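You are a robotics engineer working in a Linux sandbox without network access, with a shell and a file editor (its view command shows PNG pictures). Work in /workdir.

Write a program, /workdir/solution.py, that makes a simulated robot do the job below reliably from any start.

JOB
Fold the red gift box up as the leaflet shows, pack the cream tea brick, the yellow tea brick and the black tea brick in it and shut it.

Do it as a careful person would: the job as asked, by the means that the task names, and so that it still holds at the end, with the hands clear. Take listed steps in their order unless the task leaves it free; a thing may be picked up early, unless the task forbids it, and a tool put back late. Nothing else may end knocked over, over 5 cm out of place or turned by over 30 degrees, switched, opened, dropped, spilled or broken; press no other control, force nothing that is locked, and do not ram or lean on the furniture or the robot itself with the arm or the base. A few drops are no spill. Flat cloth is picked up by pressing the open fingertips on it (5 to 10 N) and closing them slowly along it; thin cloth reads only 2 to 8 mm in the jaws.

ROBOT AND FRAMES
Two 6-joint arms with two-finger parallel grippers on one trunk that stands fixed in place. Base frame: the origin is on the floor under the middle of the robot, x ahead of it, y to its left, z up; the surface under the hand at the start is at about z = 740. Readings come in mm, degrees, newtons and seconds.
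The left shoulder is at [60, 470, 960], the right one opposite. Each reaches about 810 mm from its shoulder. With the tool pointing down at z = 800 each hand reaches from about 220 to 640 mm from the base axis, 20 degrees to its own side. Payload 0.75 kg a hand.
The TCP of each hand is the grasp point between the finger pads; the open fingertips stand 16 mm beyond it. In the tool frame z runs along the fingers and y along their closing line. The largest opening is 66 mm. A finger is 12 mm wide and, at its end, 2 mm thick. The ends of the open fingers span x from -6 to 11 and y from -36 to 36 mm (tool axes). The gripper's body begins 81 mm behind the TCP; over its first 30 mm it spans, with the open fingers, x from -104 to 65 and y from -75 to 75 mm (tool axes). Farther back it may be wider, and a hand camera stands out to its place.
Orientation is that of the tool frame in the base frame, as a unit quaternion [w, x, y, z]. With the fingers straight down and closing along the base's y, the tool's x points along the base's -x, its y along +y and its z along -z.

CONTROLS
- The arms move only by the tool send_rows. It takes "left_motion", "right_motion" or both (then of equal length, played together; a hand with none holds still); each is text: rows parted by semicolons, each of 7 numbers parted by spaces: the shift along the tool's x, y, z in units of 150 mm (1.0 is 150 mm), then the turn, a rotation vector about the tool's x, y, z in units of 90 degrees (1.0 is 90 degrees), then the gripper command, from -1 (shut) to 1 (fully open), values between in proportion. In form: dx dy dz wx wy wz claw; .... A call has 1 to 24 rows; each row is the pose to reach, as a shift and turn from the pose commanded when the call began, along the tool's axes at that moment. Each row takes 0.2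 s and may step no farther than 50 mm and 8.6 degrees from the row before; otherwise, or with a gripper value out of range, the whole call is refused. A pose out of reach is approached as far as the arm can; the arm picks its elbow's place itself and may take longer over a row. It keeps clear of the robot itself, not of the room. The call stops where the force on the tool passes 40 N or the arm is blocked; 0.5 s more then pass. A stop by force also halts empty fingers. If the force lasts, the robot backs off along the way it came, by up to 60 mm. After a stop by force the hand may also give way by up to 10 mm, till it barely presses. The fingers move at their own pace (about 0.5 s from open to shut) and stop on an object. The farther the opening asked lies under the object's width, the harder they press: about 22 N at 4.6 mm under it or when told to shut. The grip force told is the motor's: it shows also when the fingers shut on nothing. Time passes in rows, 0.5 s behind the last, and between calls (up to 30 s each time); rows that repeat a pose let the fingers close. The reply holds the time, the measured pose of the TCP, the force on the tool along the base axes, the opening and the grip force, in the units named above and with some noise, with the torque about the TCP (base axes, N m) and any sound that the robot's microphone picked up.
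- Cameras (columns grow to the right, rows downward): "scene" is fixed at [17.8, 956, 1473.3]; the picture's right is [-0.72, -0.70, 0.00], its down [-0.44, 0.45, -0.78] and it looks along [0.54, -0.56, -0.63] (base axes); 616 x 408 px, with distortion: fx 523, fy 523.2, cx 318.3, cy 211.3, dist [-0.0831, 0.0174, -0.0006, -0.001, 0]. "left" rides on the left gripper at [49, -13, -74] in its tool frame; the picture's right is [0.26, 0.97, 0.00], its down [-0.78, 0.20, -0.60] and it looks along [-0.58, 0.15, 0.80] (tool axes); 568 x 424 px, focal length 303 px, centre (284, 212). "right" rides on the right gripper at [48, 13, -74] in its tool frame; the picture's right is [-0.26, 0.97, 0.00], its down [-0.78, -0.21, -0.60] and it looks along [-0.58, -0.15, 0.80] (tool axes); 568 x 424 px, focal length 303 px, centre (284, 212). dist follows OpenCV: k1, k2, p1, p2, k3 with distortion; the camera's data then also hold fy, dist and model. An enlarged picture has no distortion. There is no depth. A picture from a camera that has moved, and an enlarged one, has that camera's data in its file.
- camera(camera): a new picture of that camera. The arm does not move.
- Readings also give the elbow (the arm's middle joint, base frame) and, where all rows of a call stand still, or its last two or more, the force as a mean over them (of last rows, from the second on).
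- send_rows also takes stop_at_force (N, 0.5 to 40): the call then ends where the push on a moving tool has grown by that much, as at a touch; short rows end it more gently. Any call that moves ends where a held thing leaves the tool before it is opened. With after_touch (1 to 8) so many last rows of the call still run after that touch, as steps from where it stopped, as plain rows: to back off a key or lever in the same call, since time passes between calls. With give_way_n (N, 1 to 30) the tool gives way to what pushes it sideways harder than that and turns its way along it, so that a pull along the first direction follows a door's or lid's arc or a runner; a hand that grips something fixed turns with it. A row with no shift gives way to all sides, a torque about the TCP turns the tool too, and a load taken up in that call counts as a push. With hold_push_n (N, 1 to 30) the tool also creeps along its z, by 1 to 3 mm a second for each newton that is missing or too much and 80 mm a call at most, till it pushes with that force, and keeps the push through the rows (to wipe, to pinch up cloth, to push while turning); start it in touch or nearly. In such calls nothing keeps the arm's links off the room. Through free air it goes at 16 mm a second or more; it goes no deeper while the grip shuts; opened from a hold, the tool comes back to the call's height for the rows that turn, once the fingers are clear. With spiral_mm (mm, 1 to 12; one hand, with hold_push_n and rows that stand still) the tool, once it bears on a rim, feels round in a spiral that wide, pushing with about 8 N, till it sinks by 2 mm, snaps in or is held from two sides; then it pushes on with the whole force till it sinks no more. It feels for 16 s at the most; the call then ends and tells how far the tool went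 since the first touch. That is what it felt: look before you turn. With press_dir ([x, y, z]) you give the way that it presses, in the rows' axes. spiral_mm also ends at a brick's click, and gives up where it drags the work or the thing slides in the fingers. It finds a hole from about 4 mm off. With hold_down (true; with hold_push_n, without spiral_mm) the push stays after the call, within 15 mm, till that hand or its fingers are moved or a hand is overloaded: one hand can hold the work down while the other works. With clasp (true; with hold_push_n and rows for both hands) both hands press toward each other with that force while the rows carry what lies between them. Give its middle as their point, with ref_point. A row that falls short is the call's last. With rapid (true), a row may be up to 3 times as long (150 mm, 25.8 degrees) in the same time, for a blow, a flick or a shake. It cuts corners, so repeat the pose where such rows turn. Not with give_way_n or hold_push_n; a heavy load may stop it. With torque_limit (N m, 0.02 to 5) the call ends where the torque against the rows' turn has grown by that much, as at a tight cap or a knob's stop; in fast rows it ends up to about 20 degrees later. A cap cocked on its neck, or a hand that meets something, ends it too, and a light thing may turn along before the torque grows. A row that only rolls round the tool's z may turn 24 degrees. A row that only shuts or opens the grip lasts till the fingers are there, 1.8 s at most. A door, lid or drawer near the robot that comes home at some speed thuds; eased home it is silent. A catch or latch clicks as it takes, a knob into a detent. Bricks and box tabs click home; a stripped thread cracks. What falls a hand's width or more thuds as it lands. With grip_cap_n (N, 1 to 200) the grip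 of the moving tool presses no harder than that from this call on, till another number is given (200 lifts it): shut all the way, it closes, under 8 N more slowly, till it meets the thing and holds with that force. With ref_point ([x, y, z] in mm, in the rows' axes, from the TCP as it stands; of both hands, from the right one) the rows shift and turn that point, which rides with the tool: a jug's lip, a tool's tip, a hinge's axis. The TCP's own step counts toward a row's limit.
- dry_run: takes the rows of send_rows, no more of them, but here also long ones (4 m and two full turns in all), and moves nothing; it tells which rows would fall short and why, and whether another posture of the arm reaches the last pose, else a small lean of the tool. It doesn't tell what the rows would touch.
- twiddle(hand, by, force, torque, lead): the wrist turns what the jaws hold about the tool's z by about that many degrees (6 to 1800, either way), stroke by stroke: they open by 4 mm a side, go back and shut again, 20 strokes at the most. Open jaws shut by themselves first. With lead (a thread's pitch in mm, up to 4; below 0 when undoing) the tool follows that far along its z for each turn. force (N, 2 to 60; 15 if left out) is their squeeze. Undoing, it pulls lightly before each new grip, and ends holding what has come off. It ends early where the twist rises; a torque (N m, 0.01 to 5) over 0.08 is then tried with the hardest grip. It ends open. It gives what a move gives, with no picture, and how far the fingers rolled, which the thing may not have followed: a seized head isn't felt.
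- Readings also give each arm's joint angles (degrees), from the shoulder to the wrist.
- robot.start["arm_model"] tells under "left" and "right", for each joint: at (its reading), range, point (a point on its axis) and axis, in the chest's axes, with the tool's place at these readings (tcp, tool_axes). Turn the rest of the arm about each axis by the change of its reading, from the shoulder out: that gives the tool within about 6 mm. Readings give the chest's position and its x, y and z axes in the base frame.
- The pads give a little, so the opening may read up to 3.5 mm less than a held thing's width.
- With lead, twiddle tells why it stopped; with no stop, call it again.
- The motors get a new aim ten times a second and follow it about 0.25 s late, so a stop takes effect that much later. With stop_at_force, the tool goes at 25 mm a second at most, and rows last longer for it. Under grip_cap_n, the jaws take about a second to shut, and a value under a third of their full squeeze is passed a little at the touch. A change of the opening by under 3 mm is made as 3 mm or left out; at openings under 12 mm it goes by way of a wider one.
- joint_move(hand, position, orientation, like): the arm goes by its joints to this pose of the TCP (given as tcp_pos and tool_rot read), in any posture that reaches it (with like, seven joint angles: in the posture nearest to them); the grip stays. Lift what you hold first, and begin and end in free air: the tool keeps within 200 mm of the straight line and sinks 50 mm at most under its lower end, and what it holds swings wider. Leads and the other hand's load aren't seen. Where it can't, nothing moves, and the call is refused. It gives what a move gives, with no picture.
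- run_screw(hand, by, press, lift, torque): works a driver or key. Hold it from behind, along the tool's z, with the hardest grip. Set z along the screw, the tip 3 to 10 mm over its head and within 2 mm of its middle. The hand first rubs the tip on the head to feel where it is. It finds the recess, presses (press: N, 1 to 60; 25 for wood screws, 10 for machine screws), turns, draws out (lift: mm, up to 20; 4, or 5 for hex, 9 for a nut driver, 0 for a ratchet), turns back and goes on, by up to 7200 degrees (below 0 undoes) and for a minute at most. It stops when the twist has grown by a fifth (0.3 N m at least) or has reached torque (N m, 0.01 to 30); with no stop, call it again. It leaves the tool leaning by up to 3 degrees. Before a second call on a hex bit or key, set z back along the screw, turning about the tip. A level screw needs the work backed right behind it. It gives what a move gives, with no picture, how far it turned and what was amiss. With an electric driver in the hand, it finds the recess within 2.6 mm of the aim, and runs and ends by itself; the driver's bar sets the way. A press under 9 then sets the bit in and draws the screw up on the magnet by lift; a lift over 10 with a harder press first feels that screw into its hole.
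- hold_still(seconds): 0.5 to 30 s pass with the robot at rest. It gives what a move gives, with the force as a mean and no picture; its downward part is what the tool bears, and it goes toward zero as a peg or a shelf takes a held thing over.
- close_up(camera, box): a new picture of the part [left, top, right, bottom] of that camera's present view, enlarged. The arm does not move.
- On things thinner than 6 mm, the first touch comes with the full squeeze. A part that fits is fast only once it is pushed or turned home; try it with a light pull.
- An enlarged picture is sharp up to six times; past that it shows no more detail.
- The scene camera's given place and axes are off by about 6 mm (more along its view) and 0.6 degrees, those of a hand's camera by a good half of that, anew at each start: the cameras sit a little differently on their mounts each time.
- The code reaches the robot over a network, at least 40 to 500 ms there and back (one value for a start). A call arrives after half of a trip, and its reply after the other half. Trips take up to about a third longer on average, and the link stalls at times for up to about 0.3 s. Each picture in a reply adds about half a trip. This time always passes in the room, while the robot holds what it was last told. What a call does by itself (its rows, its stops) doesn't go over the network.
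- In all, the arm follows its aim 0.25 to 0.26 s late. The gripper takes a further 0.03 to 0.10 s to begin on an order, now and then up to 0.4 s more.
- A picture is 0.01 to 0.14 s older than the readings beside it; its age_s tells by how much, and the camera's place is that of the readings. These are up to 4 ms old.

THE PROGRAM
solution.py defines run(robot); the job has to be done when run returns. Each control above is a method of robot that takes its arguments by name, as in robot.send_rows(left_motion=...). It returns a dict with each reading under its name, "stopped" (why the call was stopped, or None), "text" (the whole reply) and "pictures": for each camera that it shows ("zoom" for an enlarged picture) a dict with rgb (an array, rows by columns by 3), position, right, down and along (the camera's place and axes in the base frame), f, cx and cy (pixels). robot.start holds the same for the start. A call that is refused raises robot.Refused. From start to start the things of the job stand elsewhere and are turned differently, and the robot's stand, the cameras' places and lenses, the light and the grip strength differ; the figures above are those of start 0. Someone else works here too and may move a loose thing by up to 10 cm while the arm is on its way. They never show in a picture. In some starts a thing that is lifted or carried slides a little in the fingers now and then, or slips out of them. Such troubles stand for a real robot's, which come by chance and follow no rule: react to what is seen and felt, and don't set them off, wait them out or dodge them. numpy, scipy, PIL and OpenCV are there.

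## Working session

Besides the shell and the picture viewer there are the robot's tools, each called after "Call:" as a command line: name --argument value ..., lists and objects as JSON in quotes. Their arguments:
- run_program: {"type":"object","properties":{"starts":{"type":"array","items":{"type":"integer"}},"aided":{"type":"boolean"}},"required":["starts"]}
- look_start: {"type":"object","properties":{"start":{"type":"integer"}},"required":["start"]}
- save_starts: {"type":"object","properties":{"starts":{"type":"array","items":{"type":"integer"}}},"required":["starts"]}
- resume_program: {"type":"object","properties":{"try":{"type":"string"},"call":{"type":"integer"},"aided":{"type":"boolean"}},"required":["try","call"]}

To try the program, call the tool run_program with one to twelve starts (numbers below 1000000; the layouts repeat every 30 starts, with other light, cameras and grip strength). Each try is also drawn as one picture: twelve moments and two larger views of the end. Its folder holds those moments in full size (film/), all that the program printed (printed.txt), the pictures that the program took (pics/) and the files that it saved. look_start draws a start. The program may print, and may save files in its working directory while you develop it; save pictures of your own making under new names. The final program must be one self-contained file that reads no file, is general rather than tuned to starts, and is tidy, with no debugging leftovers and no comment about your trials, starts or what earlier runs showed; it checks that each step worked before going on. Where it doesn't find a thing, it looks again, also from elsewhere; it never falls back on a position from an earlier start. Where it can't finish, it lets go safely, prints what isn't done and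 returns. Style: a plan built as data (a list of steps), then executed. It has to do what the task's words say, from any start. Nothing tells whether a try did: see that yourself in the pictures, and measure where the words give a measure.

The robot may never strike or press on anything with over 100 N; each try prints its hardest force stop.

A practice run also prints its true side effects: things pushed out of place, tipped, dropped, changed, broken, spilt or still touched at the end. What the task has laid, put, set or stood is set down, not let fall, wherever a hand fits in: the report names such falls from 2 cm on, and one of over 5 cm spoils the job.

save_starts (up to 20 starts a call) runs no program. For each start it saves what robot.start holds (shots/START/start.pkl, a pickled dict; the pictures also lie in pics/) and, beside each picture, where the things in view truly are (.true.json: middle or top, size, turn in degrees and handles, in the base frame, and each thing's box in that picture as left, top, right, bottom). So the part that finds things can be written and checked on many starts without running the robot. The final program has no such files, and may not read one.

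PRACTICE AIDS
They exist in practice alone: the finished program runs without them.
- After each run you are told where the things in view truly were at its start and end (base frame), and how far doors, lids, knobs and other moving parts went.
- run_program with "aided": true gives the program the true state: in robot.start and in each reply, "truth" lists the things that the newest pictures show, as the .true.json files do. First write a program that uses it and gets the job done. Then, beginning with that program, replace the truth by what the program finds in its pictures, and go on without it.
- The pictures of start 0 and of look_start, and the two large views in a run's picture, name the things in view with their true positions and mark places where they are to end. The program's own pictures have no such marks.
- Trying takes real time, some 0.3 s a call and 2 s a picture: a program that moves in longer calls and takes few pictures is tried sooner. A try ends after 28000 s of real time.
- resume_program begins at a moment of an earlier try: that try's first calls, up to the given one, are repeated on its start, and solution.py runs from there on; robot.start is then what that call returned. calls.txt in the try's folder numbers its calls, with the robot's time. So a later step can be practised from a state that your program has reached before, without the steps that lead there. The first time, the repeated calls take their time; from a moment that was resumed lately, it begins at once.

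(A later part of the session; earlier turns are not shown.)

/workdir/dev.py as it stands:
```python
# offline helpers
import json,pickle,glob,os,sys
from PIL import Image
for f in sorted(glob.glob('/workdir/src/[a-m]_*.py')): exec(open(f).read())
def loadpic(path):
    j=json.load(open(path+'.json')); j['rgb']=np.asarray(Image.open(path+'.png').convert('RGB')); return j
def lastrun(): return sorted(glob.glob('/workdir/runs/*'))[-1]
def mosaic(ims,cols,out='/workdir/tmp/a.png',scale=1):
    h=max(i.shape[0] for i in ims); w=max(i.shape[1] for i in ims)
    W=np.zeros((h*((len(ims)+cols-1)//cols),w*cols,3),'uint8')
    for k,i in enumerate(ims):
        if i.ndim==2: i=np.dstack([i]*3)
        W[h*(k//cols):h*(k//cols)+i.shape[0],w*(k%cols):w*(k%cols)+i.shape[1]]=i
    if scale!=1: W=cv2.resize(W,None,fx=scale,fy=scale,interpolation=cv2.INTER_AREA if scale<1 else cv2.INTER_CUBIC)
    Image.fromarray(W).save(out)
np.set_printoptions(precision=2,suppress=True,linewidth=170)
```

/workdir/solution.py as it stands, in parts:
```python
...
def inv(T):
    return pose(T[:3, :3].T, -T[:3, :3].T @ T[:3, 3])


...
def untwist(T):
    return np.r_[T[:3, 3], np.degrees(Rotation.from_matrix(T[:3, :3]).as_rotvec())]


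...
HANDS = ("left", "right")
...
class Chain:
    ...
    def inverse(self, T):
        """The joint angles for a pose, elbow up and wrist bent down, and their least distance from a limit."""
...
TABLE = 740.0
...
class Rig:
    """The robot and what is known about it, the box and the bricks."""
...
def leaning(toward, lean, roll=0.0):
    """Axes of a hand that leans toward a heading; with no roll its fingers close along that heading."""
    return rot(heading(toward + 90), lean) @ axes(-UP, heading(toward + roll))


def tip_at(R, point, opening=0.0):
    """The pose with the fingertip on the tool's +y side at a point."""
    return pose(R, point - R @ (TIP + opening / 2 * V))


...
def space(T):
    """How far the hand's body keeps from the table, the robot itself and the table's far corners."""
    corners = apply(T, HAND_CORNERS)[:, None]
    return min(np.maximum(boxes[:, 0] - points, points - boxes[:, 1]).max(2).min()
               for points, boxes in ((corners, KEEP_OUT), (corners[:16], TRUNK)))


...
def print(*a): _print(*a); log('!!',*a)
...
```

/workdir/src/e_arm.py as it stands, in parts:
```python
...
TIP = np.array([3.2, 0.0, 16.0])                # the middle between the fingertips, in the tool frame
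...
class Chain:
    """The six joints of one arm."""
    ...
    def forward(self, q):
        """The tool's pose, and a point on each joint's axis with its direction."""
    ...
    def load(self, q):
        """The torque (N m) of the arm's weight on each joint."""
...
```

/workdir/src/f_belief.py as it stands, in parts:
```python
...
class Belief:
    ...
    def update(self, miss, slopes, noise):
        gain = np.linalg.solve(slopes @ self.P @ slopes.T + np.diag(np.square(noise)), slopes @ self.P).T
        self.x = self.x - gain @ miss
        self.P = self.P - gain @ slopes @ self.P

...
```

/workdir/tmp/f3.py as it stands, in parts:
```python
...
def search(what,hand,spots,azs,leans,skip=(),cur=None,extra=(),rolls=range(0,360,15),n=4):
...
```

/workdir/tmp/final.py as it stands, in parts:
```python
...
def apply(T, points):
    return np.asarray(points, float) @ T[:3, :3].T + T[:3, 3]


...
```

```bash
cd /workdir; cat src/k_plan.py; sed -n '/^def carrying_plan/,$p' src/j_folds.py
```

```text
# ---------------------------------------------------------------- the plan

# Where the box lies for each part of the work, so that both hands reach it leaning to their own sides.
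SIDES, FRONT, WINGS, LID = flat(375, 0, -90), flat(405, 20, 0), flat(505, 0, 90), flat(400, -70, 0)

SIDE_HOLD = Hold((-15, 0, 1), 180, 20, 0, 22)
EAR_HOLD = Hold((-50, -10, 1), 180, 15, 90, 20)
FRONT_HOLD = Hold((20, -76, 1), 270, 25, 180, 20)
KINK_HOLD = Hold((-21, -89, 1), 90, 42, 0, 24)
FLOOR_HOLD = Hold((0, 24, 1), 90, 42, 0, 24)
LID_HOLD = Hold((-45, 130, 1), 180, 25, 180, 22)
WING_HOLD = Hold((-20, 165, 1), 180, 25, 180, 24)
FLAP_HOLD = Hold((-20, 150, 1), 260, 35, 200, 24)
WALL_HOLD = Hold((-18, -56, 48.5), 270, 40, 180, 20)

# A step: its name, where the box must lie, what to do, the range of angles for each fold that shows it done,
# and a further check if it needs one.
Step = namedtuple("Step", "what place act folds done", defaults=({}, None))


def make_plan():
    plan = [Step("find the blank", None, get_bearings)]
    plan += [Step(f"lay the {nth} brick aside", None, lay_aside, {}, lambda rig, rest=rest: len(strays(rig)) <= rest)
             for nth, rest in (("first", 2), ("second", 1), ("third", 0))]
    plan += [Step("calibrate the arms at the work place", SIDES, calibrate)]
    for side in HANDS:
        name = side + " side"
        plan += [Step(f"start the {name}", SIDES, partial(start_side, side=side), {name: (6, 110)})]
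    for side in HANDS:
        name = side + " side"
        act = partial(sweep, hand=side, name=name, top=153, radius=35, along=0 * V, holder=mirrored(SIDE_HOLD, side))
        plan += [Step(f"fold the {name} up", SIDES, act, {name: (70, 100)})]
    for side in HANDS:
        holder = mirrored(EAR_HOLD, side)
        plan += [Step(f"turn the {side} {end} ear in", SIDES, partial(turn_ear, side=side, end=end, holder=holder),
                      {f"{side} {end} ear": (66, 105)}) for end in ("front", "back")]
        plan += [Step(f"square the {side} back ear", SIDES, partial(flatten_ear, side=side, holder=holder),
                      {side + " back ear": (85, 105)})]
    plan += [Step("start the front wall", FRONT, partial(start_crease, crease="front", top=32, side="left", holder=FRONT_HOLD),
                  {"front": (3.5, 110)}),
             Step("bend the inner wall", FRONT, partial(kink, holder=KINK_HOLD), {"top": (42, 110)}),
             Step("lock the front wall", FRONT, partial(lock_front, holder=FLOOR_HOLD),
                  {"front": (80, 100), "top": (80, 100), "inner": (80, 100)}, lambda rig: "inner" not in rig.belief.free),
             Step("start the lid", WINGS, partial(start_crease, crease="lid", top=33, side="right", holder=LID_HOLD),
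                  {"lid": (3.5, 60)})]
    for side in HANDS:
        name = side + " wing"
        act = partial(sweep, hand=OTHER[side], name=name, top=178, radius=27, along=12 * V, holder=mirrored(WING_HOLD, side))
        plan += [Step(f"fold the {name} up", WINGS, act, {name: (86, 105)})]
    act = partial(sweep, hand="left", name="flap", top=100, radius=27, along=0 * U, holder=FLAP_HOLD)
    plan += [Step("fold the flap up", LID, act, {"flap": (35, 100)}),
             Step("raise the back wall", LID, partial(raise_back, holder=WALL_HOLD), {"back": (25, 100), "lid": (10, 100)})]
    plan += [Step(f"pack the {colour} brick", LID, partial(pack, colour=colour), {}, partial(is_packed, colour=colour))
             for colour in COLOURS]
    plan += [Step("check the bricks", LID, count_bricks, {}, lambda rig: all(is_packed(rig, colour) for colour in COLOURS)),
             Step("tuck the lid in", LID, partial(shut, holder=WALL_HOLD),
                  {"back": (80, 98), "lid": (79, 102), "flap": (50, 125)}),
             Step("press the lid flush", LID, press_flush, {"back": (82, 98), "lid": (85, 102)})]
    return plan


PLAN = make_plan()
TRIES = 6


def loosen(rig, hand):
    arm = rig.arms[hand]
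    if arm.width > 0.5 or arm.opening > 0:
        rig.go(hand, [Way(arm.goal, arm.width + 30)] * 2, cap=NO_CAP)


def back_off(rig, hand):
    if rig.arms[hand].tip[2] < rig.belief.table + 150:
        withdraw(rig, hand, 70)


def let_go(rig):
    """Opens the fingers a little and takes both hands back and up, out of the work."""
    for hand in reversed(HANDS):
        for move in (loosen, back_off, partial(rise, least=190)):
            try:
                move(rig, hand)
            except Trouble as trouble:
                print(f"the {hand} hand could not back off: {trouble}")
        rig.arms[hand].pressing = 0.0


def is_done(rig, step):
    angles = rig.belief.angles
    folded = all(low <= angles[fold] <= high for fold, (low, high) in step.folds.items())
    return folded and (step.done is None or step.done(rig))


def attempt(rig, step, again):
    if again and step.place is not None:
        survey(rig, step.folds)
        if step.folds and is_done(rig, step):
            return True
    if step.place is not None:
        bring(rig, step.place)
    step.act(rig)
    if step.folds:
        survey(rig, step.folds)
    return is_done(rig, step)


def carry_out(rig, step):
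    for count in range(TRIES):
        try:
            if attempt(rig, step, count > 0):
                return True
            print(f"{step.what}: the check shows it not done")
        except Trouble as trouble:
            print(f"{step.what}: {trouble}")
            let_go(rig)
    return False


def run(robot):
    rig = Rig(robot)
    for number, step in enumerate(PLAN):
        if not carry_out(rig, step):
            print("Not done:", "; ".join(left.what for left in PLAN[number:]))
            return
    print("The box is folded, packed and shut.")
def carrying_plan(rig, brick, places, leans):
    """The easiest way to take a brick to one of these places: the grip and the tool's poses here and there."""
    arm, options = rig.arms["right"], []
    for lean, turn, place in product(leans, (0, 180), places):
        grip = brick_grip(lean)
        here, there = brick @ flat(0, 0, turn) @ grip, place @ grip
        poses = [shift(up * UP) @ blend(here, there, s) for s, up in ((0, 0), (0, 45), (0.5, 45), (1, 45), (1, 0))]
        roll = abs(arm.chain.inverse(here)[0][5] - arm.chain.inverse(there)[0][5])
        if roll < 170 and all(arm.room(T) > 3 and space(T) > 10 for T in poses):
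            options.append((abs(lean) + roll / 20, grip, here, there))
    return min(options, key=lambda option: option[0])[1:] if options else None


def drag_brick(rig, brick, others):
    """Drags a brick toward the open table before the right arm, past the box and the other bricks."""
    box = apply(rig.belief.box, place_points(panel_poses(rig.belief.angles), RIM, RIM_OWNER))
    things = np.vstack([box] + [apply(other, FOOTPRINT) for other in others])

    def merit(step):
        room = min(25, *(clearance(shift(s * step) @ brick, things) for s in (0.3, 0.65, 1)))
        return 3 * room - np.linalg.norm((brick[:3, 3] + step)[:2] - OPEN_TABLE)

    step = max((length * heading(way) for length in (60, 120) for way in range(0, 360, 15)), key=merit)
    rig.bricks.clear()
    draw_near(rig, apply(brick, BRICK[2] * UP), step)


def pick(rig, colour, places, leans):
    """Takes a brick after a last look from above; returns the grip, the tool's pose there and the place to carry it to."""
    for _ in range(6):
        others, brick = other_bricks(rig, colour), find_brick(rig, colour)
        plan = carrying_plan(rig, brick, places(others), leans)
        if plan is None or min(elbow_room(brick, other) for other in others) < -3:
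            drag_brick(rig, brick, others)
            continue
        grip, here, there = plan
        stow(rig, "left")
        travel(rig, "right", Way(shift(45 * UP) @ here, FULL_OPENING))
        del rig.bricks[colour]
        if colour in spot(rig, brick, 130) and is_near(rig.bricks[colour], brick, 8, 8):
            here = facing(rig.bricks.pop(colour), here @ inv(grip)) @ grip
            rig.go("right", [Way(shift(18 * UP) @ here, 54)])
            rig.go("right", [Way(here)])
            rig.go("right", [Way(here, 0)] * 2, cap=15)
            check_grip(rig, "right", BRICK_WIDTHS)
            return grip, here, there @ inv(grip)
        rise(rig, "right")
    raise Trouble(f"the {colour} brick cannot be taken")


def carry(rig, poses, height):
    """Carries the brick at a height over these poses of the tool."""
    rig.go("right", [Way(shift(height * UP) @ T) for T in poses], speed=20)
    check_grip(rig, "right", BRICK_WIDTHS)


def grip_as_seen(rig, colour, grip):
    """The grip on the carried brick, which may have slid in the fingers."""
    tool = rig.arms["right"].tool
    brick = tool @ inv(grip)
    view = take(rig, "right")
    seen = spot_bricks(view, rig.belief.camera(view)[0], brick, 25).get(colour, brick)
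    rig.bricks[colour] = facing(seen, brick)
    return inv(rig.bricks[colour]) @ tool


def lower(rig, there):
    rig.go("right", [Way(shift(4 * UP) @ there), Way(there, None, -2 * UP)], speed=14)
    check_grip(rig, "right", BRICK_WIDTHS)
    if rig.arms["right"].tool[2, 3] > there[2, 3] + 8:
        raise Trouble("something lies where the brick should go")


def let_loose(rig, colour, there, grip):
    """Opens the fingers and looks where the brick lies."""
    rig.bricks.pop(colour, None)
    rig.go("right", [Way(there, 51)] * 2, cap=NO_CAP)
    rig.go("right", [Way(shift(20 * UP) @ there), Way(shift(55 * UP) @ there, FULL_OPENING)], speed=16)
    spot(rig, there @ inv(grip), 60)
    rise(rig, "right")
    find_brick(rig, colour)


def move_brick(rig, colour, places, leans, height, aim=None):
    """Carries a brick to one of the places that the others leave, which `aim` may correct.

    If something is amiss there, the brick goes back to where it lay.
    """
    grip, here, place = pick(rig, colour, places, leans)
    try:
        carry(rig, [here, place @ grip], height)
        if aim:
            grip = grip_as_seen(rig, colour, grip)
            place = aim()
            carry(rig, [place @ grip], height - 3)
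        lower(rig, place @ grip)
    except Trouble:
        rig.bricks.clear()
        check_grip(rig, "right", BRICK_WIDTHS)
        carry(rig, [place @ grip, here], height + 3)
        lower(rig, here)
        let_loose(rig, colour, here, grip)
        raise
    let_loose(rig, colour, place @ grip, grip)


def strays(rig):
    """The bricks that are not in the row to the right, the nearest to it first."""
    bricks = {colour: find_brick(rig, colour) for colour in COLOURS}
    return sorted((colour for colour, brick in bricks.items() if not any(is_near(brick, T, 15, 15) for T in WAITING)),
                  key=lambda colour: bricks[colour][1, 3])


def lay_aside(rig):
    """Puts one more brick into the row to the right, out of the blank's way."""
    def places(others):
        return [shift(rig.belief.table * UP) @ T @ flat(0, 0, turn) for T in WAITING for turn in (0, 180)
                if all(min(elbow_room(T, other), elbow_room(other, T)) > 6 for other in others)]

    for colour in strays(rig)[:1]:
        move_brick(rig, colour, places, (0, 15, -15, 28, -28, 38), 30)


def slot(rig, colour):
    """The place of a brick on the box's floor."""
    return rig.belief.box @ flat(SLOTS[colour], 3, 0, CARD)


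def is_packed(rig, colour):
    return is_near(find_brick(rig, colour), slot(rig, colour), 12, 10)


def pack(rig, colour):
    """Sets a brick on the box's floor."""
    def aim():
        look(rig, "right")
        return slot(rig, colour)

    move_brick(rig, colour, lambda others: [slot(rig, colour)], (0, -15, 15, 28), 56, aim)


def count_bricks(rig):
    """Looks into the box and packs again what is not at its place."""
    rig.bricks.clear()
    look_over(rig, apply(rig.belief.box, (0, -10, CARD)), 240)
    for colour in COLOURS:
        if not is_packed(rig, colour):
            pack(rig, colour)
```

```bash
cd /workdir; ls runs/106_start27 runs/106_start28; cat runs/106_start27/log.txt | tail -30; cat runs/106_start28/log.txt | tail -20; grep -n -i "reach\|body" runs/106_start27/trace.txt | head -20; grep -n -i "reach\|body" runs/106_start28/trace.txt | head; cat tmp/cover.py
```

```text
runs/106_start27:
calls.txt
ck_109.pkl
ck_28.pkl
ck_63.pkl
ck_76.pkl
film
film.png
log.txt
ov_0007l.jpg
ov_0009l.jpg
ov_0011l.jpg
ov_0013l.jpg
ov_0015l.jpg
ov_0018r.jpg
ov_0020r.jpg
ov_0022r.jpg
ov_0024r.jpg
ov_0026r.jpg
pics
printed.txt
scene.pkl
see_0001.pkl
see_0007.pkl
see_0009.pkl
see_0011.pkl
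see_0013.pkl
see_0015.pkl
see_0018.pkl
see_0020.pkl
see_0022.pkl
see_0024.pkl
see_0026.pkl
solution.py
trace.txt

runs/106_start28:
calls.txt
ck_35.pkl
film
film.png
log.txt
ov_0007l.jpg
ov_0009l.jpg
ov_0011l.jpg
ov_0024l.jpg
ov_0026l.jpg
ov_0028l.jpg
pics
printed.txt
scene.pkl
see_0001.pkl
see_0007.pkl
see_0009.pkl
see_0011.pkl
see_0019.pkl
see_0024.pkl
see_0026.pkl
see_0028.pkl
solution.py
trace.txt
0 find the blank [28 54s/35s] box [447. 195.] 44 err [-1.2  3.7  0.5] 0.3 
1 lay the first brick aside [63 112s/77s] box [447. 195.] 44 err [-1.2  3.7  0.5] 0.3 
2 lay the second brick aside [76 131s/89s] box [447. 195.] 44 err [-1.2  3.7  0.5] 0.3 
   [81] send<draw_near<drag_brick ["left hand out of reach, approached as far as the arm can: row 1 (row 1: the arm would meet the robot's body; short by 8.0 mm and 1.0 degrees)"]
!! lay the third brick aside: a hand fell short of its pose
   [104] send<draw_near<drag_brick ["left hand out of reach, approached as far as the arm can: row 1 (row 1: the arm would meet the robot's body; short by 11.0 mm and 1.0 degrees)"]
!! lay the third brick aside: a hand fell short of its pose
3 lay the third brick aside FAILED [109 199s/131s] box [447. 195.] 44 err [-1.2  3.7  0.5] 0.3 
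   [12] send<swing<calibrate ["left hand out of reach, approached as far as the arm can: row 9 (row 9: the arm would meet the robot's body; short by 3.0 mm and 4.0 degrees)"]
!! find the blank: a hand fell short of its pose
   [29] send<swing<calibrate ["left hand out of reach, approached as far as the arm can: row 9 (row 9: the arm would meet the robot's body; short by 5.0 mm and 5.0 degrees)"]
!! find the blank: a hand fell short of its pose
0 find the blank FAILED [35 56s/35s] box [271. 235.] 33 err [ 1.2 -2.3  0.5] 0.4 
from dev import *
start=pickle.load(open('/workdir/shots/0/start.pkl','rb'))
class R: pass
r=R(); r.start=start; rig=Rig(r); arm=rig.arms['right']; be=rig.belief
xs=np.arange(200,701,20); ys=np.arange(-500,261,20)
G=np.array([(x,y,TABLE+18) for x in xs for y in ys],float)
ring=np.array([(34*np.cos(a),34*np.sin(a),0) for a in np.arange(0,6.28,.785)])
def seen(x,y,far):
    try: T=viewpoint(arm,np.array([x,y,TABLE]),far,18)
    except Trouble: return None,None
    v=View('right',start['pictures']['right']); C=T@camera_mount('right')
    v.hide(C,[apply(T,finger_hull(s,66)) for s in(1,-1)]+[STAND])
    P=apply(inv(C),(G[:,None]+ring).reshape(-1,3)); ok=(v.shows(v.project(P))&(P[:,2]>30)).reshape(len(G),-1).all(1)
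    ok&=np.abs(G[:,:2]-[x,y]).max(1)<.7*far
    return ok,space(T)
def show(spots,fars=(320,240)):
    n=np.zeros(len(G),int)
    for far in fars:
        for x,y in spots:
            ok,sp=seen(x,y,far)
            if ok is None: print('no view',x,y,far); continue
            if sp<15: print('space',x,y,far,round(sp))
            n+=ok
    print('     '+''.join('%-5d'%y for y in ys[::-1][::5]))
    for i,x in reversed(list(enumerate(xs))): print('%4d '%x+''.join(str(min(k,9)) if k else '.' for k in n.reshape(len(xs),-1)[i][::-1]))
if __name__=='__main__':
    show(SEARCH_SPOTS)
```

```bash
cd /workdir; grep -l "dry_run" -r old snap tmp *.py 2>/dev/null | head; cat src/n_dbg.py; cat mk.sh
```

```text
import pickle,os,sys,time,traceback
from PIL import Image
np.set_printoptions(precision=1,suppress=True,linewidth=200)
TN={'front':'front wall','top':'wall top','inner':'inner wall','back':'back wall','flap':'lid flap','left wing':'left lid wing','right wing':'right lid wing'}
_log=open('log.txt','a',buffering=1) if os.path.basename(os.getcwd())!='workdir' else sys.stdout
def log(*a): _log.write(' '.join(map(str,a))+'\n')
_print=print
def print(*a): _print(*a); log('!!',*a)
def short(f): return ''.join(w[0] for w in f.split()) if ' ' in f else f
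class Spy:
    """counts calls, remembers the truth, traces each call"""
    def __init__(s,robot,n=0): s.r=robot; s.n=n; s.start=robot.start; s.Refused=robot.Refused; s.truth={}; s.bricks=[]; s.clock=0; s.keep(robot.start); s.rig=None; s.old={}; s.tr=open('trace.txt','a',buffering=1)
    def keep(s,r):
        for t in r.get('truth') or []:
            if t['name']!='tea brick': s.truth[t['name']]=t
        s.bricks=[t for t in r.get('truth') or [] if t['name']=='tea brick']
        if 'clock' in r: s.clock=r['clock']
    def __getattr__(s,name):
        def call(**k):
            s.n+=1
            r=getattr(s.r,name)(**k); s.keep(r); s.last=r
            extra=[l for l in r['text'].splitlines() if not l.startswith(('clock','left_','right_','chest','left joints','right joints')) and 'times; it' not in l and 'stops so far' not in l]
            f=sys._getframe(1); st=[]
            while f and len(st)<9: st.append(f.f_code.co_name); f=f.f_back
            st=[x for x in st if x not in('play','go','work','run','attempt','carry_out','debug','<module>','take','g','<listcomp>') and not x.startswith('_')][:3]
            if extra and name not in('camera','close_up'): log('   [%d]'%s.n,'<'.join(st),extra)
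            line='%d %.0fs %s'%(s.n,s.clock,'<'.join(st))
            if name in('send_rows','joint_move') and s.rig:
                B=inv(s.rig.belief.box)
                for h in HANDS:
                    if h+'_motion' in k or k.get('hand')==h:
                        a=s.rig.arms[h]; T=s.rig.belief.tool(h,a.chain.inverse(from_reading(r[h+'_tcp_pos'],r[h+'_tool_rot']))[0])
                        line+=' %s%s lag%s w%.1f F%s'%(h[0],apply(B@T,TIP).round(),((apply(a.goal,TIP)-apply(T,TIP))@B[:3,:3].T).round(),r[h+'_gripper_width'],np.r_[B[:3,:3]@r[h+'_wrist_force'],r[h+'_finger_force']].round())
            if s.truth.get('red gift box'):
                b=s.truth['red gift box']; now=dict(s.angles(),x=b['centre'][0],y=b['centre'][1],z=b['centre'][2],yaw=b['yaw'],tilt=b['tilt'])
                ch={f:a for f,a in now.items() if abs(a-s.old.get(f,0))>.9}; s.old.update(ch)
                line+=' | '+' '.join('%s=%.0f'%(short(f),a) for f,a in ch.items())
            s.tr.write(re.sub(r'\s+',' ',line.replace('.]',']').replace('. ',' ').replace('[ ','[').replace('-0 ','0 '))+'\n')
            return r
        return call
    def angles(s):
        return {f:s.truth['red gift box '+TN.get(f,f)]['now'] for f in FOLDS if 'red gift box '+TN.get(f,f) in s.truth}
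def compare(rig):
    r=rig.robot; be=rig.belief; b=r.truth.get('red gift box'); B=be.box
    if not b: return 'box %s %.0f '%(B[:2,3],yaw_of(B))+' '.join('%s=%.0f'%(short(f),a) for f,a in be.angles.items() if abs(a)>2)
    an=r.angles(); last=getattr(r,'shown',{}); r.__dict__['shown']=dict(an); last=last if isinstance(last,dict) else {}
    return 'box %s %.0f err %s %.1f '%(B[:2,3].round(),yaw_of(B),B[:3,3]+[0,0,1]-b['centre'],wrap(yaw_of(B)-b['yaw']))+' '.join('%s=%.0f(%.0f)'%(short(f),a,be.angles[f]) for f,a in an.items() if abs(a-be.angles[f])>2.5 or abs(a-last.get(f,0))>1.5)
def save(rig,k):
    pickle.dump((rig.robot.n,k,{k:v for k,v in rig.__dict__.items() if k not in('belief','arms','robot')},{k:v for k,v in rig.belief.__dict__.items() if k!='chains'},{h:{k:v for k,v in a.__dict__.items() if k not in('chain','belief')} for h,a in rig.arms.items()},{h:a.chain.__dict__ for h,a in rig.arms.items()}),open(f'ck_{rig.robot.n}.pkl','wb'))
def load(robot,path):
    n,k,rd,bd,ad,cd=pickle.load(open(path,'rb'))
    rig=Rig.__new__(Rig); rig.__dict__.update(rd); rig.robot=robot and Spy(robot,n)
    ch={}
    for h in HANDS: ch[h]=Chain.__new__(Chain); ch[h].__dict__.update(cd[h])
    rig.belief=Belief.__new__(Belief); rig.belief.__dict__.update(bd); rig.belief.chains=ch; rig.arms={}
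    if not hasattr(rig.belief,'free'):
        rig.belief.free=list(FOLDS)
        if k>17: rig.belief.lock({"top": 89, "inner": 91, "left front ear": 89.5, "right front ear": 89.5}); rig.belief.expect({"front":89.5},1)
    for h in HANDS:
        a=Arm.__new__(Arm); a.__dict__.update(ad[h]); a.chain=ch[h]; a.belief=rig.belief; rig.arms[h]=a
    return rig,k
def snap(rig,tag,at=(0,0,20),size=170):
    """scene close-up round a point of the box frame"""
    v=View('scene',SCENE[0]); P=apply(inv(v.read),apply(rig.belief.box,at)); u=v.project(P); w=size*v.f[0]/P[2]
    w=max(w,52); box=[int(max(u[0]-w,0)),int(max(u[1]-w*.66,0)),int(min(u[0]+w,v.width)),int(min(u[1]+w*.66,v.height))]
    im=np.ascontiguousarray(rig.robot.close_up(camera='scene',box=box)['pictures']['zoom']['rgb'])
    im=np.uint8(255*np.clip(im/np.percentile(im,99),0,1)**.7)
    cv2.putText(im,'%d %s'%(rig.robot.n,tag),(4,18),0,.6,(255,255,0),2); Image.fromarray(im).save('snap_%04d.jpg'%rig.robot.n)
SCENE=[None]
def overlay(be,view,name,tag=''):
    C=inv(be.box)@be.camera(view)[0]; im=np.uint8(255*np.clip(view.rgb/np.percentile(view.rgb,99),0,1)**.7)
    im[view.hidden]=im[view.hidden]//2+np.uint8([0,0,60])
    m=match_rim(view,C,be.angles,3); tg=m.target[m.found]
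    for ring in outlines(be.angles):
        X=apply(inv(C),ring)
        if X[:,2].min()>10: cv2.polylines(im,[np.int32(view.project(X)*16)],True,(0,255,255),1,cv2.LINE_AA,4)
    for t in tg: im[int(np.clip(t[1]+.5,0,view.height-1)),int(np.clip(t[0]+.5,0,view.width-1))]=(255,255,0)
    cv2.putText(im,'%s %s'%(name,tag),(4,18),0,.6,(255,255,0),2); Image.fromarray(im).save('ov_%s.jpg'%name)
_see=Belief.see_box; RIG=[None]
def see_box(be,views,reaches):
    rig=RIG[0]; n=rig.robot.n; st=be.state; tips={h:apply(inv(be.box),a.tip) for h,a in rig.arms.items()}
    who=[sys._getframe(k).f_code.co_name for k in (1,2)]; who=who[who[0]=='fit_box']
    met,tried=_see(be,views,reaches)
    rig.robot.tr.write('   %s %s %d/%d %s\n'%(who,''.join(v.name[0] for v in views),met,tried,'%s d%.3f'%(apply(inv(be.box),rig.arms[views[0].name].tip)-tips[views[0].name],discord(be,views[0])) if who=='look' else ''))
    if who!='seek_box' and len(views)==1:
        for v in views: overlay(be,v,'%04d%s'%(n,v.name[0]),'%s %d/%d%s'%(who,met,tried,' d%.3f'%discord(be,v) if who=='look' else ''))
    if not os.path.exists('see_%04d.pkl'%n) and len(views)==1: pickle.dump((st,reaches,[(v.name,v.rgb,v.read,v.f,v.centre,v.dist,np.packbits(v.hidden)) for v in views],rig.robot.angles(),rig.robot.truth.get('red gift box'),{h:c.__dict__ for h,c in be.chains.items()}),open('see_%04d.pkl'%n,'wb'))
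    return met,tried
_read=read_box
def read_box_(be,views,folds):
    rig=RIG[0]; n=rig.robot.n; t0=time.time()
    pickle.dump((be.state,(list(folds),be.surveyed),[(v.name,v.rgb,v.read,v.f,v.centre,v.dist,np.packbits(v.hidden)) for v in views],rig.robot.angles(),rig.robot.truth.get('red gift box'),{h:c.__dict__ for h,c in be.chains.items()}),open('sur_%04d.pkl'%n,'wb'))
    ok=_read(be,views,folds)
    for k,v in enumerate(views): overlay(be,v,'%04d%d%s'%(n,k,v.name[0]),'survey')
    rig.robot.tr.write('   read %s %.1fs misfits %s\n'%(ok,time.time()-t0,misfits(be,views,be.angles))); return ok
_spot=spot_bricks
def spot_bricks_(view,camera,plane,radius):
    f=_spot(view,camera,plane,radius); r=RIG[0].robot; out=[]
    for c,T in f.items():
        t=min(r.bricks,key=lambda b:np.linalg.norm(b['centre'][:2]-T[:2,3]),default=None)
        out.append('%s %s'%(c,T[:2,3].round())+(' err %s %.0f'%(T[:2,3]-t['centre'][:2],wrap(2*(yaw_of(T)-t['yaw']))/2) if t else ''))
    r.tr.write('   spot '+'; '.join(out)+'\n'); return f
def debug(robot,ck=None,stop=99,tries=None,after=None):
    global TRIES,spot_bricks,read_box
    Belief.see_box=see_box; spot_bricks=spot_bricks_; read_box=read_box_
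    if tries: TRIES=tries
    if ck:
        import glob
        def dirof(c): return '/workdir/runs/'+c[0].replace('.','_start')
        def miss(c):
            r,_=load(None,'%s/ck_%d.pkl'%(dirof(c),c[1])); s=robot.start
            if 'right_tcp_pos' in s: return sum(np.linalg.norm(a.chain.forward(a.q)[0][:3,3]-s[h+'_tcp_pos']) for h,a in r.arms.items())
            return sum(np.linalg.norm((a.chain.forward(a.q)[0]@camera_mount(h))[:3,3]-s['pictures'][h]['position']) for h,a in r.arms.items() if h in s['pictures'])
        if isinstance(ck,list): log([round(miss(c),1) for c in ck]); ck=min(ck,key=miss)
        d=dirof(ck); rig,k=load(robot,'%s/ck_%d.pkl'%(d,ck[1])); SCENE[0]=pickle.load(open(d+'/scene.pkl','rb'))
    else: rig,k=Rig(Spy(robot)),0; SCENE[0]=robot.start['pictures']['scene']
    pickle.dump(SCENE[0],open('scene.pkl','wb')); RIG[0]=rig.robot.rig=rig; t0=time.time()
    try:
        for k in range(k,min(stop,len(PLAN))):
            rig.robot.tr.write('== %d %s\n'%(k,PLAN[k].what))
            ok=carry_out(rig,PLAN[k]); save(rig,k+1)
            log('%d %s%s [%d %.0fs/%.0fs] %s'%(k,PLAN[k].what,'' if ok else ' FAILED',rig.robot.n,rig.robot.clock,time.time()-t0,compare(rig)))
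            if not ok: break
        if after: after(rig)
    except Exception: log(traceback.format_exc()[-900:])
def tips(rig,hand,tag=''):
    a=rig.arms[hand]; T=inv(rig.belief.box)@a.tool
    log('      %s w%.1f'%(tag,a.width),*sorted((apply(T,TIP+k*a.width/2*V) for k in(1,-1)),key=lambda p:abs(p[0])))
#!/bin/bash
# mk.sh 'args of debug()'
cd /workdir; cat src/[a-n]_*.py > solution.py; printf '\ndef run(robot):\n    debug(robot,%s)\n' "$1" >> solution.py; python3 -c "import ast;ast.parse(open('solution.py').read())"
```

```bash
cd /workdir; cat src/a_geom.py; sed -n '/^BRICK\|^WAITING\|^OPEN_TABLE\|^FOOTPRINT/p' src/*.py; sed -n '/^def brick_grip/,/^def carrying_plan/p' src/j_folds.py; grep -rh "robot's body\|other arm" runs/*/calls.txt runs/*/trace.txt 2>/dev/null | cut -c1-220 | sort | uniq -c | sort -rn | head -20
```

```text
"""Folds the red gift box, packs the three tea bricks and shuts the lid.

The arms are soft and read some degrees off, so both are first calibrated on the flat blank, and a hand looks at
the box again just before it touches it. PLAN, at the end of the file, lists the steps; each is checked in pictures.
"""
import re
from collections import namedtuple
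from functools import partial
from itertools import product

import cv2
import numpy as np
from scipy import linalg
from scipy.spatial.transform import Rotation

U, V, UP = np.eye(3)


class Trouble(Exception):
    """Something that keeps a step from going on."""


# ---------------------------------------------------------------- rigid poses

def unit(v):
    v = np.asarray(v, float)
    return v / np.linalg.norm(v)


def rot(axis, degrees):
    return cv2.Rodrigues(unit(axis) * np.radians(degrees))[0]


def spin(axis, degrees):
    """A turn about the x (0), y (1) or z (2) axis."""
    c, s = np.cos(np.radians(degrees)), np.sin(np.radians(degrees))
    i, j = (axis + 1) % 3, (axis + 2) % 3
    R = np.eye(3)
    R[i, i], R[i, j], R[j, i], R[j, j] = c, -s, s, c
    return R


def pose(R=None, p=(0, 0, 0)):
    T = np.eye(4)
    if R is not None:
        T[:3, :3] = R
    T[:3, 3] = p
    return T


def shift(by):
    return pose(None, by)


def inv(T):
    return pose(T[:3, :3].T, -T[:3, :3].T @ T[:3, 3])


def apply(T, points):
    return np.asarray(points, float) @ T[:3, :3].T + T[:3, 3]


def about(point, axis, degrees):
    """The motion that turns about the line through point along axis."""
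    R, point = rot(axis, degrees), np.asarray(point, float)
    return pose(R, point - R @ point)


def twist(x):
    """A small motion from a shift (mm) and a rotation vector (degrees)."""
    return pose(cv2.Rodrigues(np.radians(x[3:6]))[0], x[:3])


def untwist(T):
    return np.r_[T[:3, 3], np.degrees(Rotation.from_matrix(T[:3, :3]).as_rotvec())]


def blend(A, B, s):
    turn = Rotation.from_matrix(A[:3, :3].T @ B[:3, :3]).as_rotvec()
    return pose(A[:3, :3] @ Rotation.from_rotvec(s * turn).as_matrix(), (1 - s) * A[:3, 3] + s * B[:3, 3])


def axes(z, y):
    """Tool axes with the fingers along z that close, as nearly as may be, along y."""
    z = unit(z)
    x = unit(np.cross(y, z))
    return np.column_stack([x, np.cross(z, x), z])


def flat(x, y, yaw, z=0.0):
    return pose(rot(UP, yaw), (x, y, z))


def heading(degrees):
    return rot(UP, degrees) @ U


def bearing(v):
    return float(np.degrees(np.arctan2(v[1], v[0])))


def yaw_of(T):
    return bearing(T[:3, 0])


def wrap(degrees):
    return (degrees + 180.0) % 360.0 - 180.0
BRICK = np.array([44.0, 76.0, 18.0])
BRICK_WIDTHS = (38, 48)
WAITING = [flat(x, -275, 0) for x in (335, 415, 495)]
OPEN_TABLE = np.array([400.0, -150.0])
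FOOTPRINT = block(np.linspace(-22, 22, 5), np.linspace(-38, 38, 7), (0,))
def brick_grip(lean):
    """In the brick's frame; the hand's camera is on its +y side."""
    return tip_at(leaning(90, lean, -90), 8 * UP)


def facing(T, other):
    """A brick's pose, half turned if that brings it nearer to another."""
    return max((T, T @ flat(0, 0, 180)), key=lambda option: option[:3, 0] @ other[:3, 0])


def is_near(brick, place, mm, degrees):
    brick = facing(brick, place)
    return np.linalg.norm((brick - place)[:2, 3]) < mm and abs(wrap(yaw_of(brick) - yaw_of(place))) < degrees


def clearance(brick, points):
    """How far these points keep from a brick's sides."""
    return (np.abs(apply(inv(brick), points)[:, :2]) - BRICK[:2] / 2).max(1).min()


def elbow_room(brick, other):
    """How far a brick and the fingertips round it keep from another."""
    return clearance(other, apply(brick, np.vstack([FOOTPRINT, FINGERTIPS])))


def other_bricks(rig, colour):
    return [find_brick(rig, other) for other in COLOURS if other != colour]


def carrying_plan(rig, brick, places, leans):
```

View /workdir/runs/106_start27/film.png

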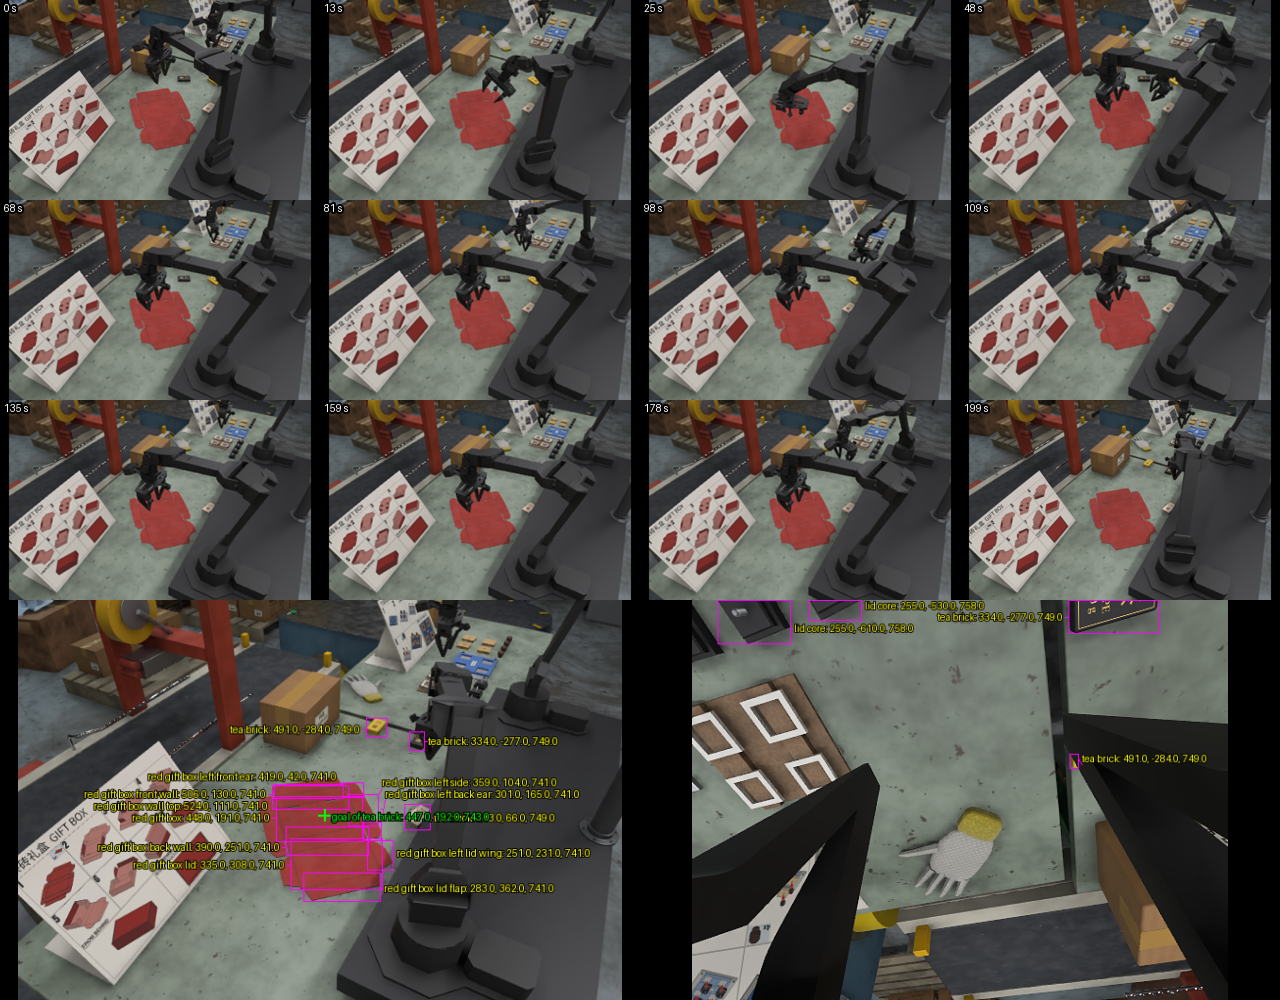

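```bash
cd /workdir; cat > tmp/probe.py <<'E'

def run(robot):
    import pickle,time
    rig=Rig(robot); out=[]; rng=np.random.default_rng(1)
    t0=time.time()
    for k in range(900):
        hand=HANDS[k%2]; arm=rig.arms[hand]
        for _ in range(1000):
            p=np.array([rng.uniform(150,330),rng.uniform(-450,450),TABLE+rng.choice([2,18,18,40,100,160,250])])
            T=tip_at(leaning(rng.uniform(0,360),rng.uniform(0,55),rng.uniform(0,360)),p)
            if arm.chain.inverse(T)[1]>2 and -45<space(T)<30: break
        n=np.r_[untwist(inv(arm.aim)@T)/([150]*3+[90]*3),-1 if k%4<2 else 1]
        try:
            r=robot.dry_run(**{hand+'_motion':' '.join('%.6f'%v for v in n)}); txt=r['text']
            if k<6: print(list(r.keys()),repr(txt))
        except robot.Refused as e: txt='REFUSED %s'%e
        out.append((hand,T,n[-1],txt))
    print(time.time()-t0)
    pickle.dump((out,{h:a.chain.__dict__ for h,a in rig.arms.items()}),open('probe.pkl','wb'))
E
cat src/[a-k]_*.py tmp/probe.py > solution.py; cat dev.py t.sh
```

```text
# offline helpers
import json,pickle,glob,os,sys
from PIL import Image
for f in sorted(glob.glob('/workdir/src/[a-m]_*.py')): exec(open(f).read())
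def loadpic(path):
    j=json.load(open(path+'.json')); j['rgb']=np.asarray(Image.open(path+'.png').convert('RGB')); return j
def lastrun(): return sorted(glob.glob('/workdir/runs/*'))[-1]
def mosaic(ims,cols,out='/workdir/tmp/a.png',scale=1):
    h=max(i.shape[0] for i in ims); w=max(i.shape[1] for i in ims)
    W=np.zeros((h*((len(ims)+cols-1)//cols),w*cols,3),'uint8')
    for k,i in enumerate(ims):
        if i.ndim==2: i=np.dstack([i]*3)
        W[h*(k//cols):h*(k//cols)+i.shape[0],w*(k%cols):w*(k%cols)+i.shape[1]]=i
    if scale!=1: W=cv2.resize(W,None,fx=scale,fy=scale,interpolation=cv2.INTER_AREA if scale<1 else cv2.INTER_CUBIC)
    Image.fromarray(W).save(out)
np.set_printoptions(precision=2,suppress=True,linewidth=170)
#!/bin/bash
cd /workdir; PYTHONPATH=/workdir:$PYTHONPATH python3 "$@"
```

Call:
run_program --starts '[27]'

```text
start 27: the program ran to its end; ended at 103 s after 900 calls; force stops 0; side effects: none; picture: runs/108_start27/film.png
truly, at the start (base frame, mm): red gift box middle [448.0, 191.0, 741.0], turned 44.0 degrees; tea brick middle [213.0, 66.0, 749.0], turned -14.0 degrees; red gift box inside top [447.0, 192.0, 743.0], turned 44.0 degrees; tea brick middle [271.0, -179.0, 749.0], turned 65.0 degrees; tea brick middle [442.0, -110.0, 749.0], turned -59.0 degrees; red gift box back wall middle [390.0, 251.0, 741.0], turned to -0.0 degrees (shut 90.0, open 0.0); red gift box lid middle [335.0, 308.0, 741.0], turned to -0.0 degrees (shut 90.0, open 0.0); red gift box right back ear middle [479.0, 337.0, 741.0], turned to 0.0 degrees (shut 90.0, open 0.0); red gift box right lid wing middle [415.0, 389.0, 741.0], turned to 0.0 degrees (shut 90.0, open 0.0); red gift box lid flap middle [283.0, 362.0, 741.0],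 turned to 0.0 degrees (shut 90.0, open 0.0); red gift box left lid wing middle [251.0, 231.0, 741.0], turned to 0.0 degrees (shut 90.0, open 0.0); red gift box left back ear middle [301.0, 165.0, 741.0], turned to 0.0 degrees (shut 90.0, open 0.0); red gift box right side middle [538.0, 277.0, 741.0], turned to 0.0 degrees (shut 90.0, open 0.0); red gift box left front ear middle [419.0, 42.0, 741.0], turned to -0.0 degrees (shut 90.0, open 0.0); red gift box left side middle [359.0, 104.0, 741.0], turned to 0.0 degrees (shut 90.0, open 0.0); red gift box front wall middle [506.0, 130.0, 741.0], turned to -0.0 degrees (shut 90.0, open 0.0)
truly, at the end (base frame, mm): red gift box middle [448.0, 191.0, 741.0], turned 44.0 degrees; tea brick middle [213.0, 66.0, 749.0], turned -14.0 degrees; red gift box inside top [447.0, 192.0, 743.0], turned 44.0 degrees; tea brick middle [271.0, -179.0, 749.0], turned 65.0 degrees; tea brick middle [442.0, -110.0, 749.0], turned -59.0 degrees; red gift box back wall middle [390.0, 251.0, 741.0], turned to -0.0 degrees (shut 90.0, open 0.0); red gift box lid middle [335.0, 308.0, 741.0], turned to -0.0 degrees (shut 90.0, open 0.0); red gift box right back ear middle [479.0, 337.0, 741.0], turned to 0.0 degrees (shut 90.0, open 0.0); red gift box right lid wing middle [415.0, 389.0, 741.0], turned to 0.0 degrees (shut 90.0, open 0.0); red gift box lid flap middle [283.0, 362.0, 741.0], turned to 0.0 degrees (shut 90.0, open 0.0); red gift box left lid wing middle [251.0, 231.0, 741.0], turned to 0.0 degrees (shut 90.0, open 0.0); red gift box left back ear middle [301.0, 165.0, 741.0], turned to 0.0 degrees (shut 90.0, open 0.0); red gift box right side middle [538.0, 277.0, 741.0], turned to 0.0 degrees (shut 90.0, open 0.0);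 red gift box left front ear middle [419.0, 42.0, 741.0], turned to -0.0 degrees (shut 90.0, open 0.0); red gift box left side middle [359.0, 104.0, 741.0], turned to 0.0 degrees (shut 90.0, open 0.0); red gift box front wall middle [506.0, 130.0, 741.0], turned to -0.0 degrees (shut 90.0, open 0.0)
truly, parts that move: red gift box back wall turns from 90 (shut) to 0 (open) degrees: -0 at the start, -0 to -0 on the way, -0 at the end; red gift box lid turns from 90 (shut) to 0 (open) degrees: -0 at the start, -0 to -0 on the way, -0 at the end; red gift box right back ear turns from 90 (shut) to 0 (open) degrees: 0 at the start, 0 to 0 on the way, 0 at the end; red gift box right lid wing turns from 90 (shut) to 0 (open) degrees: 0 at the start, 0 to 0 on the way, 0 at the end; red gift box lid flap turns from 90 (shut) to 0 (open) degrees: 0 at the start, 0 to 0 on the way, 0 at the end; red gift box left lid wing turns from 90 (shut) to 0 (open) degrees: 0 at the start, 0 to 0 on the way, 0 at the end; red gift box left back ear turns from 90 (shut) to 0 (open) degrees: 0 at the start, 0 to 0 on the way, 0 at the end; red gift box right side turns from 90 (shut) to 0 (open) degrees: 0 at the start, 0 to 0 on the way, 0 at the end
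['stopped', 'text', 'every row is in reach', 'pictures'] 'every row is in reach'
['stopped', 'text', 'every row is in reach', 'pictures'] 'every row is in reach'
['stopped', 'text', 'every row is in reach', 'pictures'] 'every row is in reach'
['stopped', 'text', 'every row is in reach', 'pictures'] 'every row is in reach'
['stopped', 'text', 'left hand would fall short', 'pictures'] 'left hand would fall short: row 1 (row 1: the arm would meet the other arm; short by 20.0 mm and 4.0 degrees; no clear posture reaches the last pose from here; it does with the tool turned by [0.0, -14.0, 6.0] degrees about the base axes)'
['stopped', 'text', 'every row is in reach', 'pictures'] 'every row is in reach'
109.41731119155884
```

```bash
cd /workdir; cat > tmp/pr2.py <<'E'
from dev import *
from collections import Counter
out,cd=pickle.load(open('runs/108_start27/probe.pkl','rb'))
def kind(t):
    m=re.search(r'row 1: ([^;]*);',t); return m[1] if m else t[:40]
print(Counter(kind(o[3]) for o in out))
rows=[]
for h,T,g,t in out:
    k=kind(t)
    if 'body' in k or 'every' in k:
        ch=Chain.__new__(Chain); ch.__dict__.update(cd[h]); q=ch.inverse(T)[0]; _,pts,_=ch.forward(q)
        rows.append((h,T,'body' in k,pts,t))
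print(len(rows),sum(r[2] for r in rows))
for r in sorted(rows,key=lambda r:-space(r[1])):
    if r[2] and space(r[1])>-12: print(r[0],'tip',apply(r[1],TIP).round(),'z',r[1][:3,2],'x',r[1][:3,0],'wrist',r[3][3].round(),'sp %.0f'%space(r[1]),re.search(r'short by [^;]*',r[4])[0])
E
./t.sh tmp/pr2.py
```

```text
Counter({'every row is in reach': 516, "the arm would meet the robot's body": 207, 'joint 6 at its end (1 is at the shoulder)': 142, 'the arm would meet the other arm': 22, "the arm can't take that pose from this posture": 9, 'joint 4 at its end (1 is at the shoulder)': 4})
723 207
left tip [154. 418. 900.] z [ 0.32 -0.07 -0.95] x [-0.12  0.99 -0.11] wrist [  85.  429. 1104.] sp 23 short by 24.0 mm and 7.0 degrees
right tip [ 187. -403.  840.] z [-0.32  0.2  -0.93] x [0.16 0.98 0.15] wrist [ 256. -449. 1039.] sp 15 short by 11.0 mm and 3.0 degrees
right tip [187. -11. 758.] z [-0.64  0.15 -0.75] x [-0.39 -0.9   0.16] wrist [328. -39. 919.] sp 13 short by 45.0 mm and 12.0 degrees
right tip [ 238. -353.  900.] z [ 0.4   0.5  -0.77] x [0.87 0.06 0.49] wrist [ 148. -460. 1064.] sp 11 short by 25.0 mm and 13.0 degrees
left tip [192. 159. 742.] z [-0.62  0.32 -0.72] x [0.29 0.94 0.17] wrist [325.  87. 896.] sp 11 short by 21.0 mm and 7.0 degrees
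right tip [319. -38. 758.] z [ 0.82  0.04 -0.58] x [-0.58  0.11 -0.81] wrist [145. -48. 885.] sp 10 short by 8.0 mm and 2.0 degrees
left tip [197. -25. 742.] z [-0.55 -0.28 -0.79] x [-0.21  0.96 -0.19] wrist [316.  31. 912.] sp 8 short by 21.0 mm and 4.0 degrees
left tip [154. 371. 840.] z [-0.54 -0.36 -0.76] x [ 0.55  0.53 -0.64] wrist [ 269.  447. 1006.] sp 2 short by 22.0 mm and 10.0 degrees
left tip [184.  62. 758.] z [-0.6   0.35 -0.72] x [-0.35 -0.92 -0.15] wrist [315.  -9. 914.] sp 2 short by 37.0 mm and 8.0 degrees
right tip [ 207. -448.  900.] z [ 0.4   0.37 -0.84] x [ 0.37 -0.9  -0.23] wrist [ 119. -526. 1081.] sp 1 short by 37.0 mm and 10.0 degrees
right tip [ 151. -316.  780.] z [-0.78  0.15 -0.61] x [-0.16  0.89  0.42] wrist [ 319. -351.  910.] sp 1 short by 63.0 mm and 14.0 degrees
left tip [166. 424. 900.] z [ 0.32  0.61 -0.73] x [0.53 0.52 0.67] wrist [  95.  291. 1055.] sp -2 short by 12.0 mm and 6.0 degrees
left tip [179. 219. 758.] z [-0.59 -0.17 -0.79] x [-0.61 -0.54  0.57] wrist [308. 257. 926.] sp -3 short by 29.0 mm and 5.0 degrees
left tip [183. 185. 758.] z [-0.54 -0.11 -0.83] x [-0.05 -0.99  0.16] wrist [301. 212. 937.] sp -4 short by 40.0 mm and 10.0 degrees
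right tip [176. -99. 780.] z [-0.52 -0.1  -0.85] x [ 0.79 -0.45 -0.42] wrist [285. -76. 965.] sp -5 short by 41.0 mm and 24.0 degrees
left tip [151. 249. 742.] z [-0.75  0.24 -0.62] x [ 0.18 -0.82 -0.55] wrist [312. 200. 876.] sp -6 short by 82.0 mm and 29.0 degrees
left tip [184. 402. 780.] z [-0.54  0.29 -0.79] x [ 0.61  0.78 -0.12] wrist [298. 336. 951.] sp -6 short by 34.0 mm and 14.0 degrees
left tip [219. 311. 900.] z [ 0.2  -0.73 -0.65] x [0.97 0.04 0.25] wrist [ 174.  470. 1039.] sp -6 short by 7.0 mm and 6.0 degrees
left tip [232. 443. 900.] z [ 0.53 -0.27 -0.81] x [-0.01 -0.95  0.31] wrist [ 119.  504. 1073.] sp -6 short by 8.0 mm and 3.0 degrees
right tip [ 173. -286.  758.] z [-0.61  0.44 -0.65] x [-0.66 -0.74  0.12] wrist [ 308. -379.  899.] sp -7 short by 74.0 mm and 13.0 degrees
left tip [174.   5. 780.] z [-0.58 -0.13 -0.8 ] x [-0.6  -0.6   0.53] wrist [302.  35. 951.] sp -7 short by 49.0 mm and 6.0 degrees
right tip [ 195. -389.  780.] z [-0.42 -0.4  -0.81] x [-0.76  0.65  0.07] wrist [ 288. -304.  955.] sp -8 short by 16.0 mm and 2.0 degrees
right tip [ 270. -305.  742.] z [ 0.16  0.53 -0.83] x [0.34 0.76 0.55] wrist [ 235. -421.  920.] sp -8 short by 8.0 mm and 2.0 degrees
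right tip [ 169. -341.  780.] z [-0.63  0.43 -0.65] x [-0.63 -0.77  0.1 ] wrist [ 307. -431.  919.] sp -8 short by 54.0 mm and 10.0 degrees
right tip [ 198. -142.  742.] z [-0.39  0.37 -0.84] x [-0.77 -0.63  0.08] wrist [ 285. -219.  923.] sp -9 short by 8.0 mm and 1.0 degrees
right tip [ 313. -396.  742.] z [ 0.61  0.29 -0.73] x [0.13 0.88 0.46] wrist [ 180. -462.  899.] sp -9 short by 4.0 mm and 1.0 degrees
right tip [ 216. -160.  742.] z [-0.22 -0.61 -0.76] x [-0.97  0.06  0.23] wrist [267. -30. 906.] sp -10 short by 3.0 mm and 0.0 degrees
left tip [174.  66. 780.] z [-0.6  -0.2  -0.78] x [ 0.22  0.89 -0.4 ] wrist [302. 105. 949.] sp -10 short by 58.0 mm and 17.0 degrees
right tip [ 166. -294.  780.] z [-0.41 -0.58 -0.7 ] x [ 0.91 -0.26 -0.32] wrist [ 252. -168.  933.] sp -10 short by 44.0 mm and 22.0 degrees
right tip [ 182. -173.  758.] z [-0.49  0.04 -0.87] x [-0.66 -0.66  0.34] wrist [ 290. -180.  945.] sp -11 short by 51.0 mm and 9.0 degrees
right tip [ 179. -131.  780.] z [-0.31  0.45 -0.84] x [ 0.94  0.25 -0.21] wrist [ 243. -229.  961.] sp -11 short by 34.0 mm and 22.0 degrees
left tip [250. 275. 742.] z [ 0.05 -0.19 -0.98] x [ 0.18  0.97 -0.18] wrist [239. 314. 954.] sp -12 short by 7.0 mm and 2.0 degrees
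```

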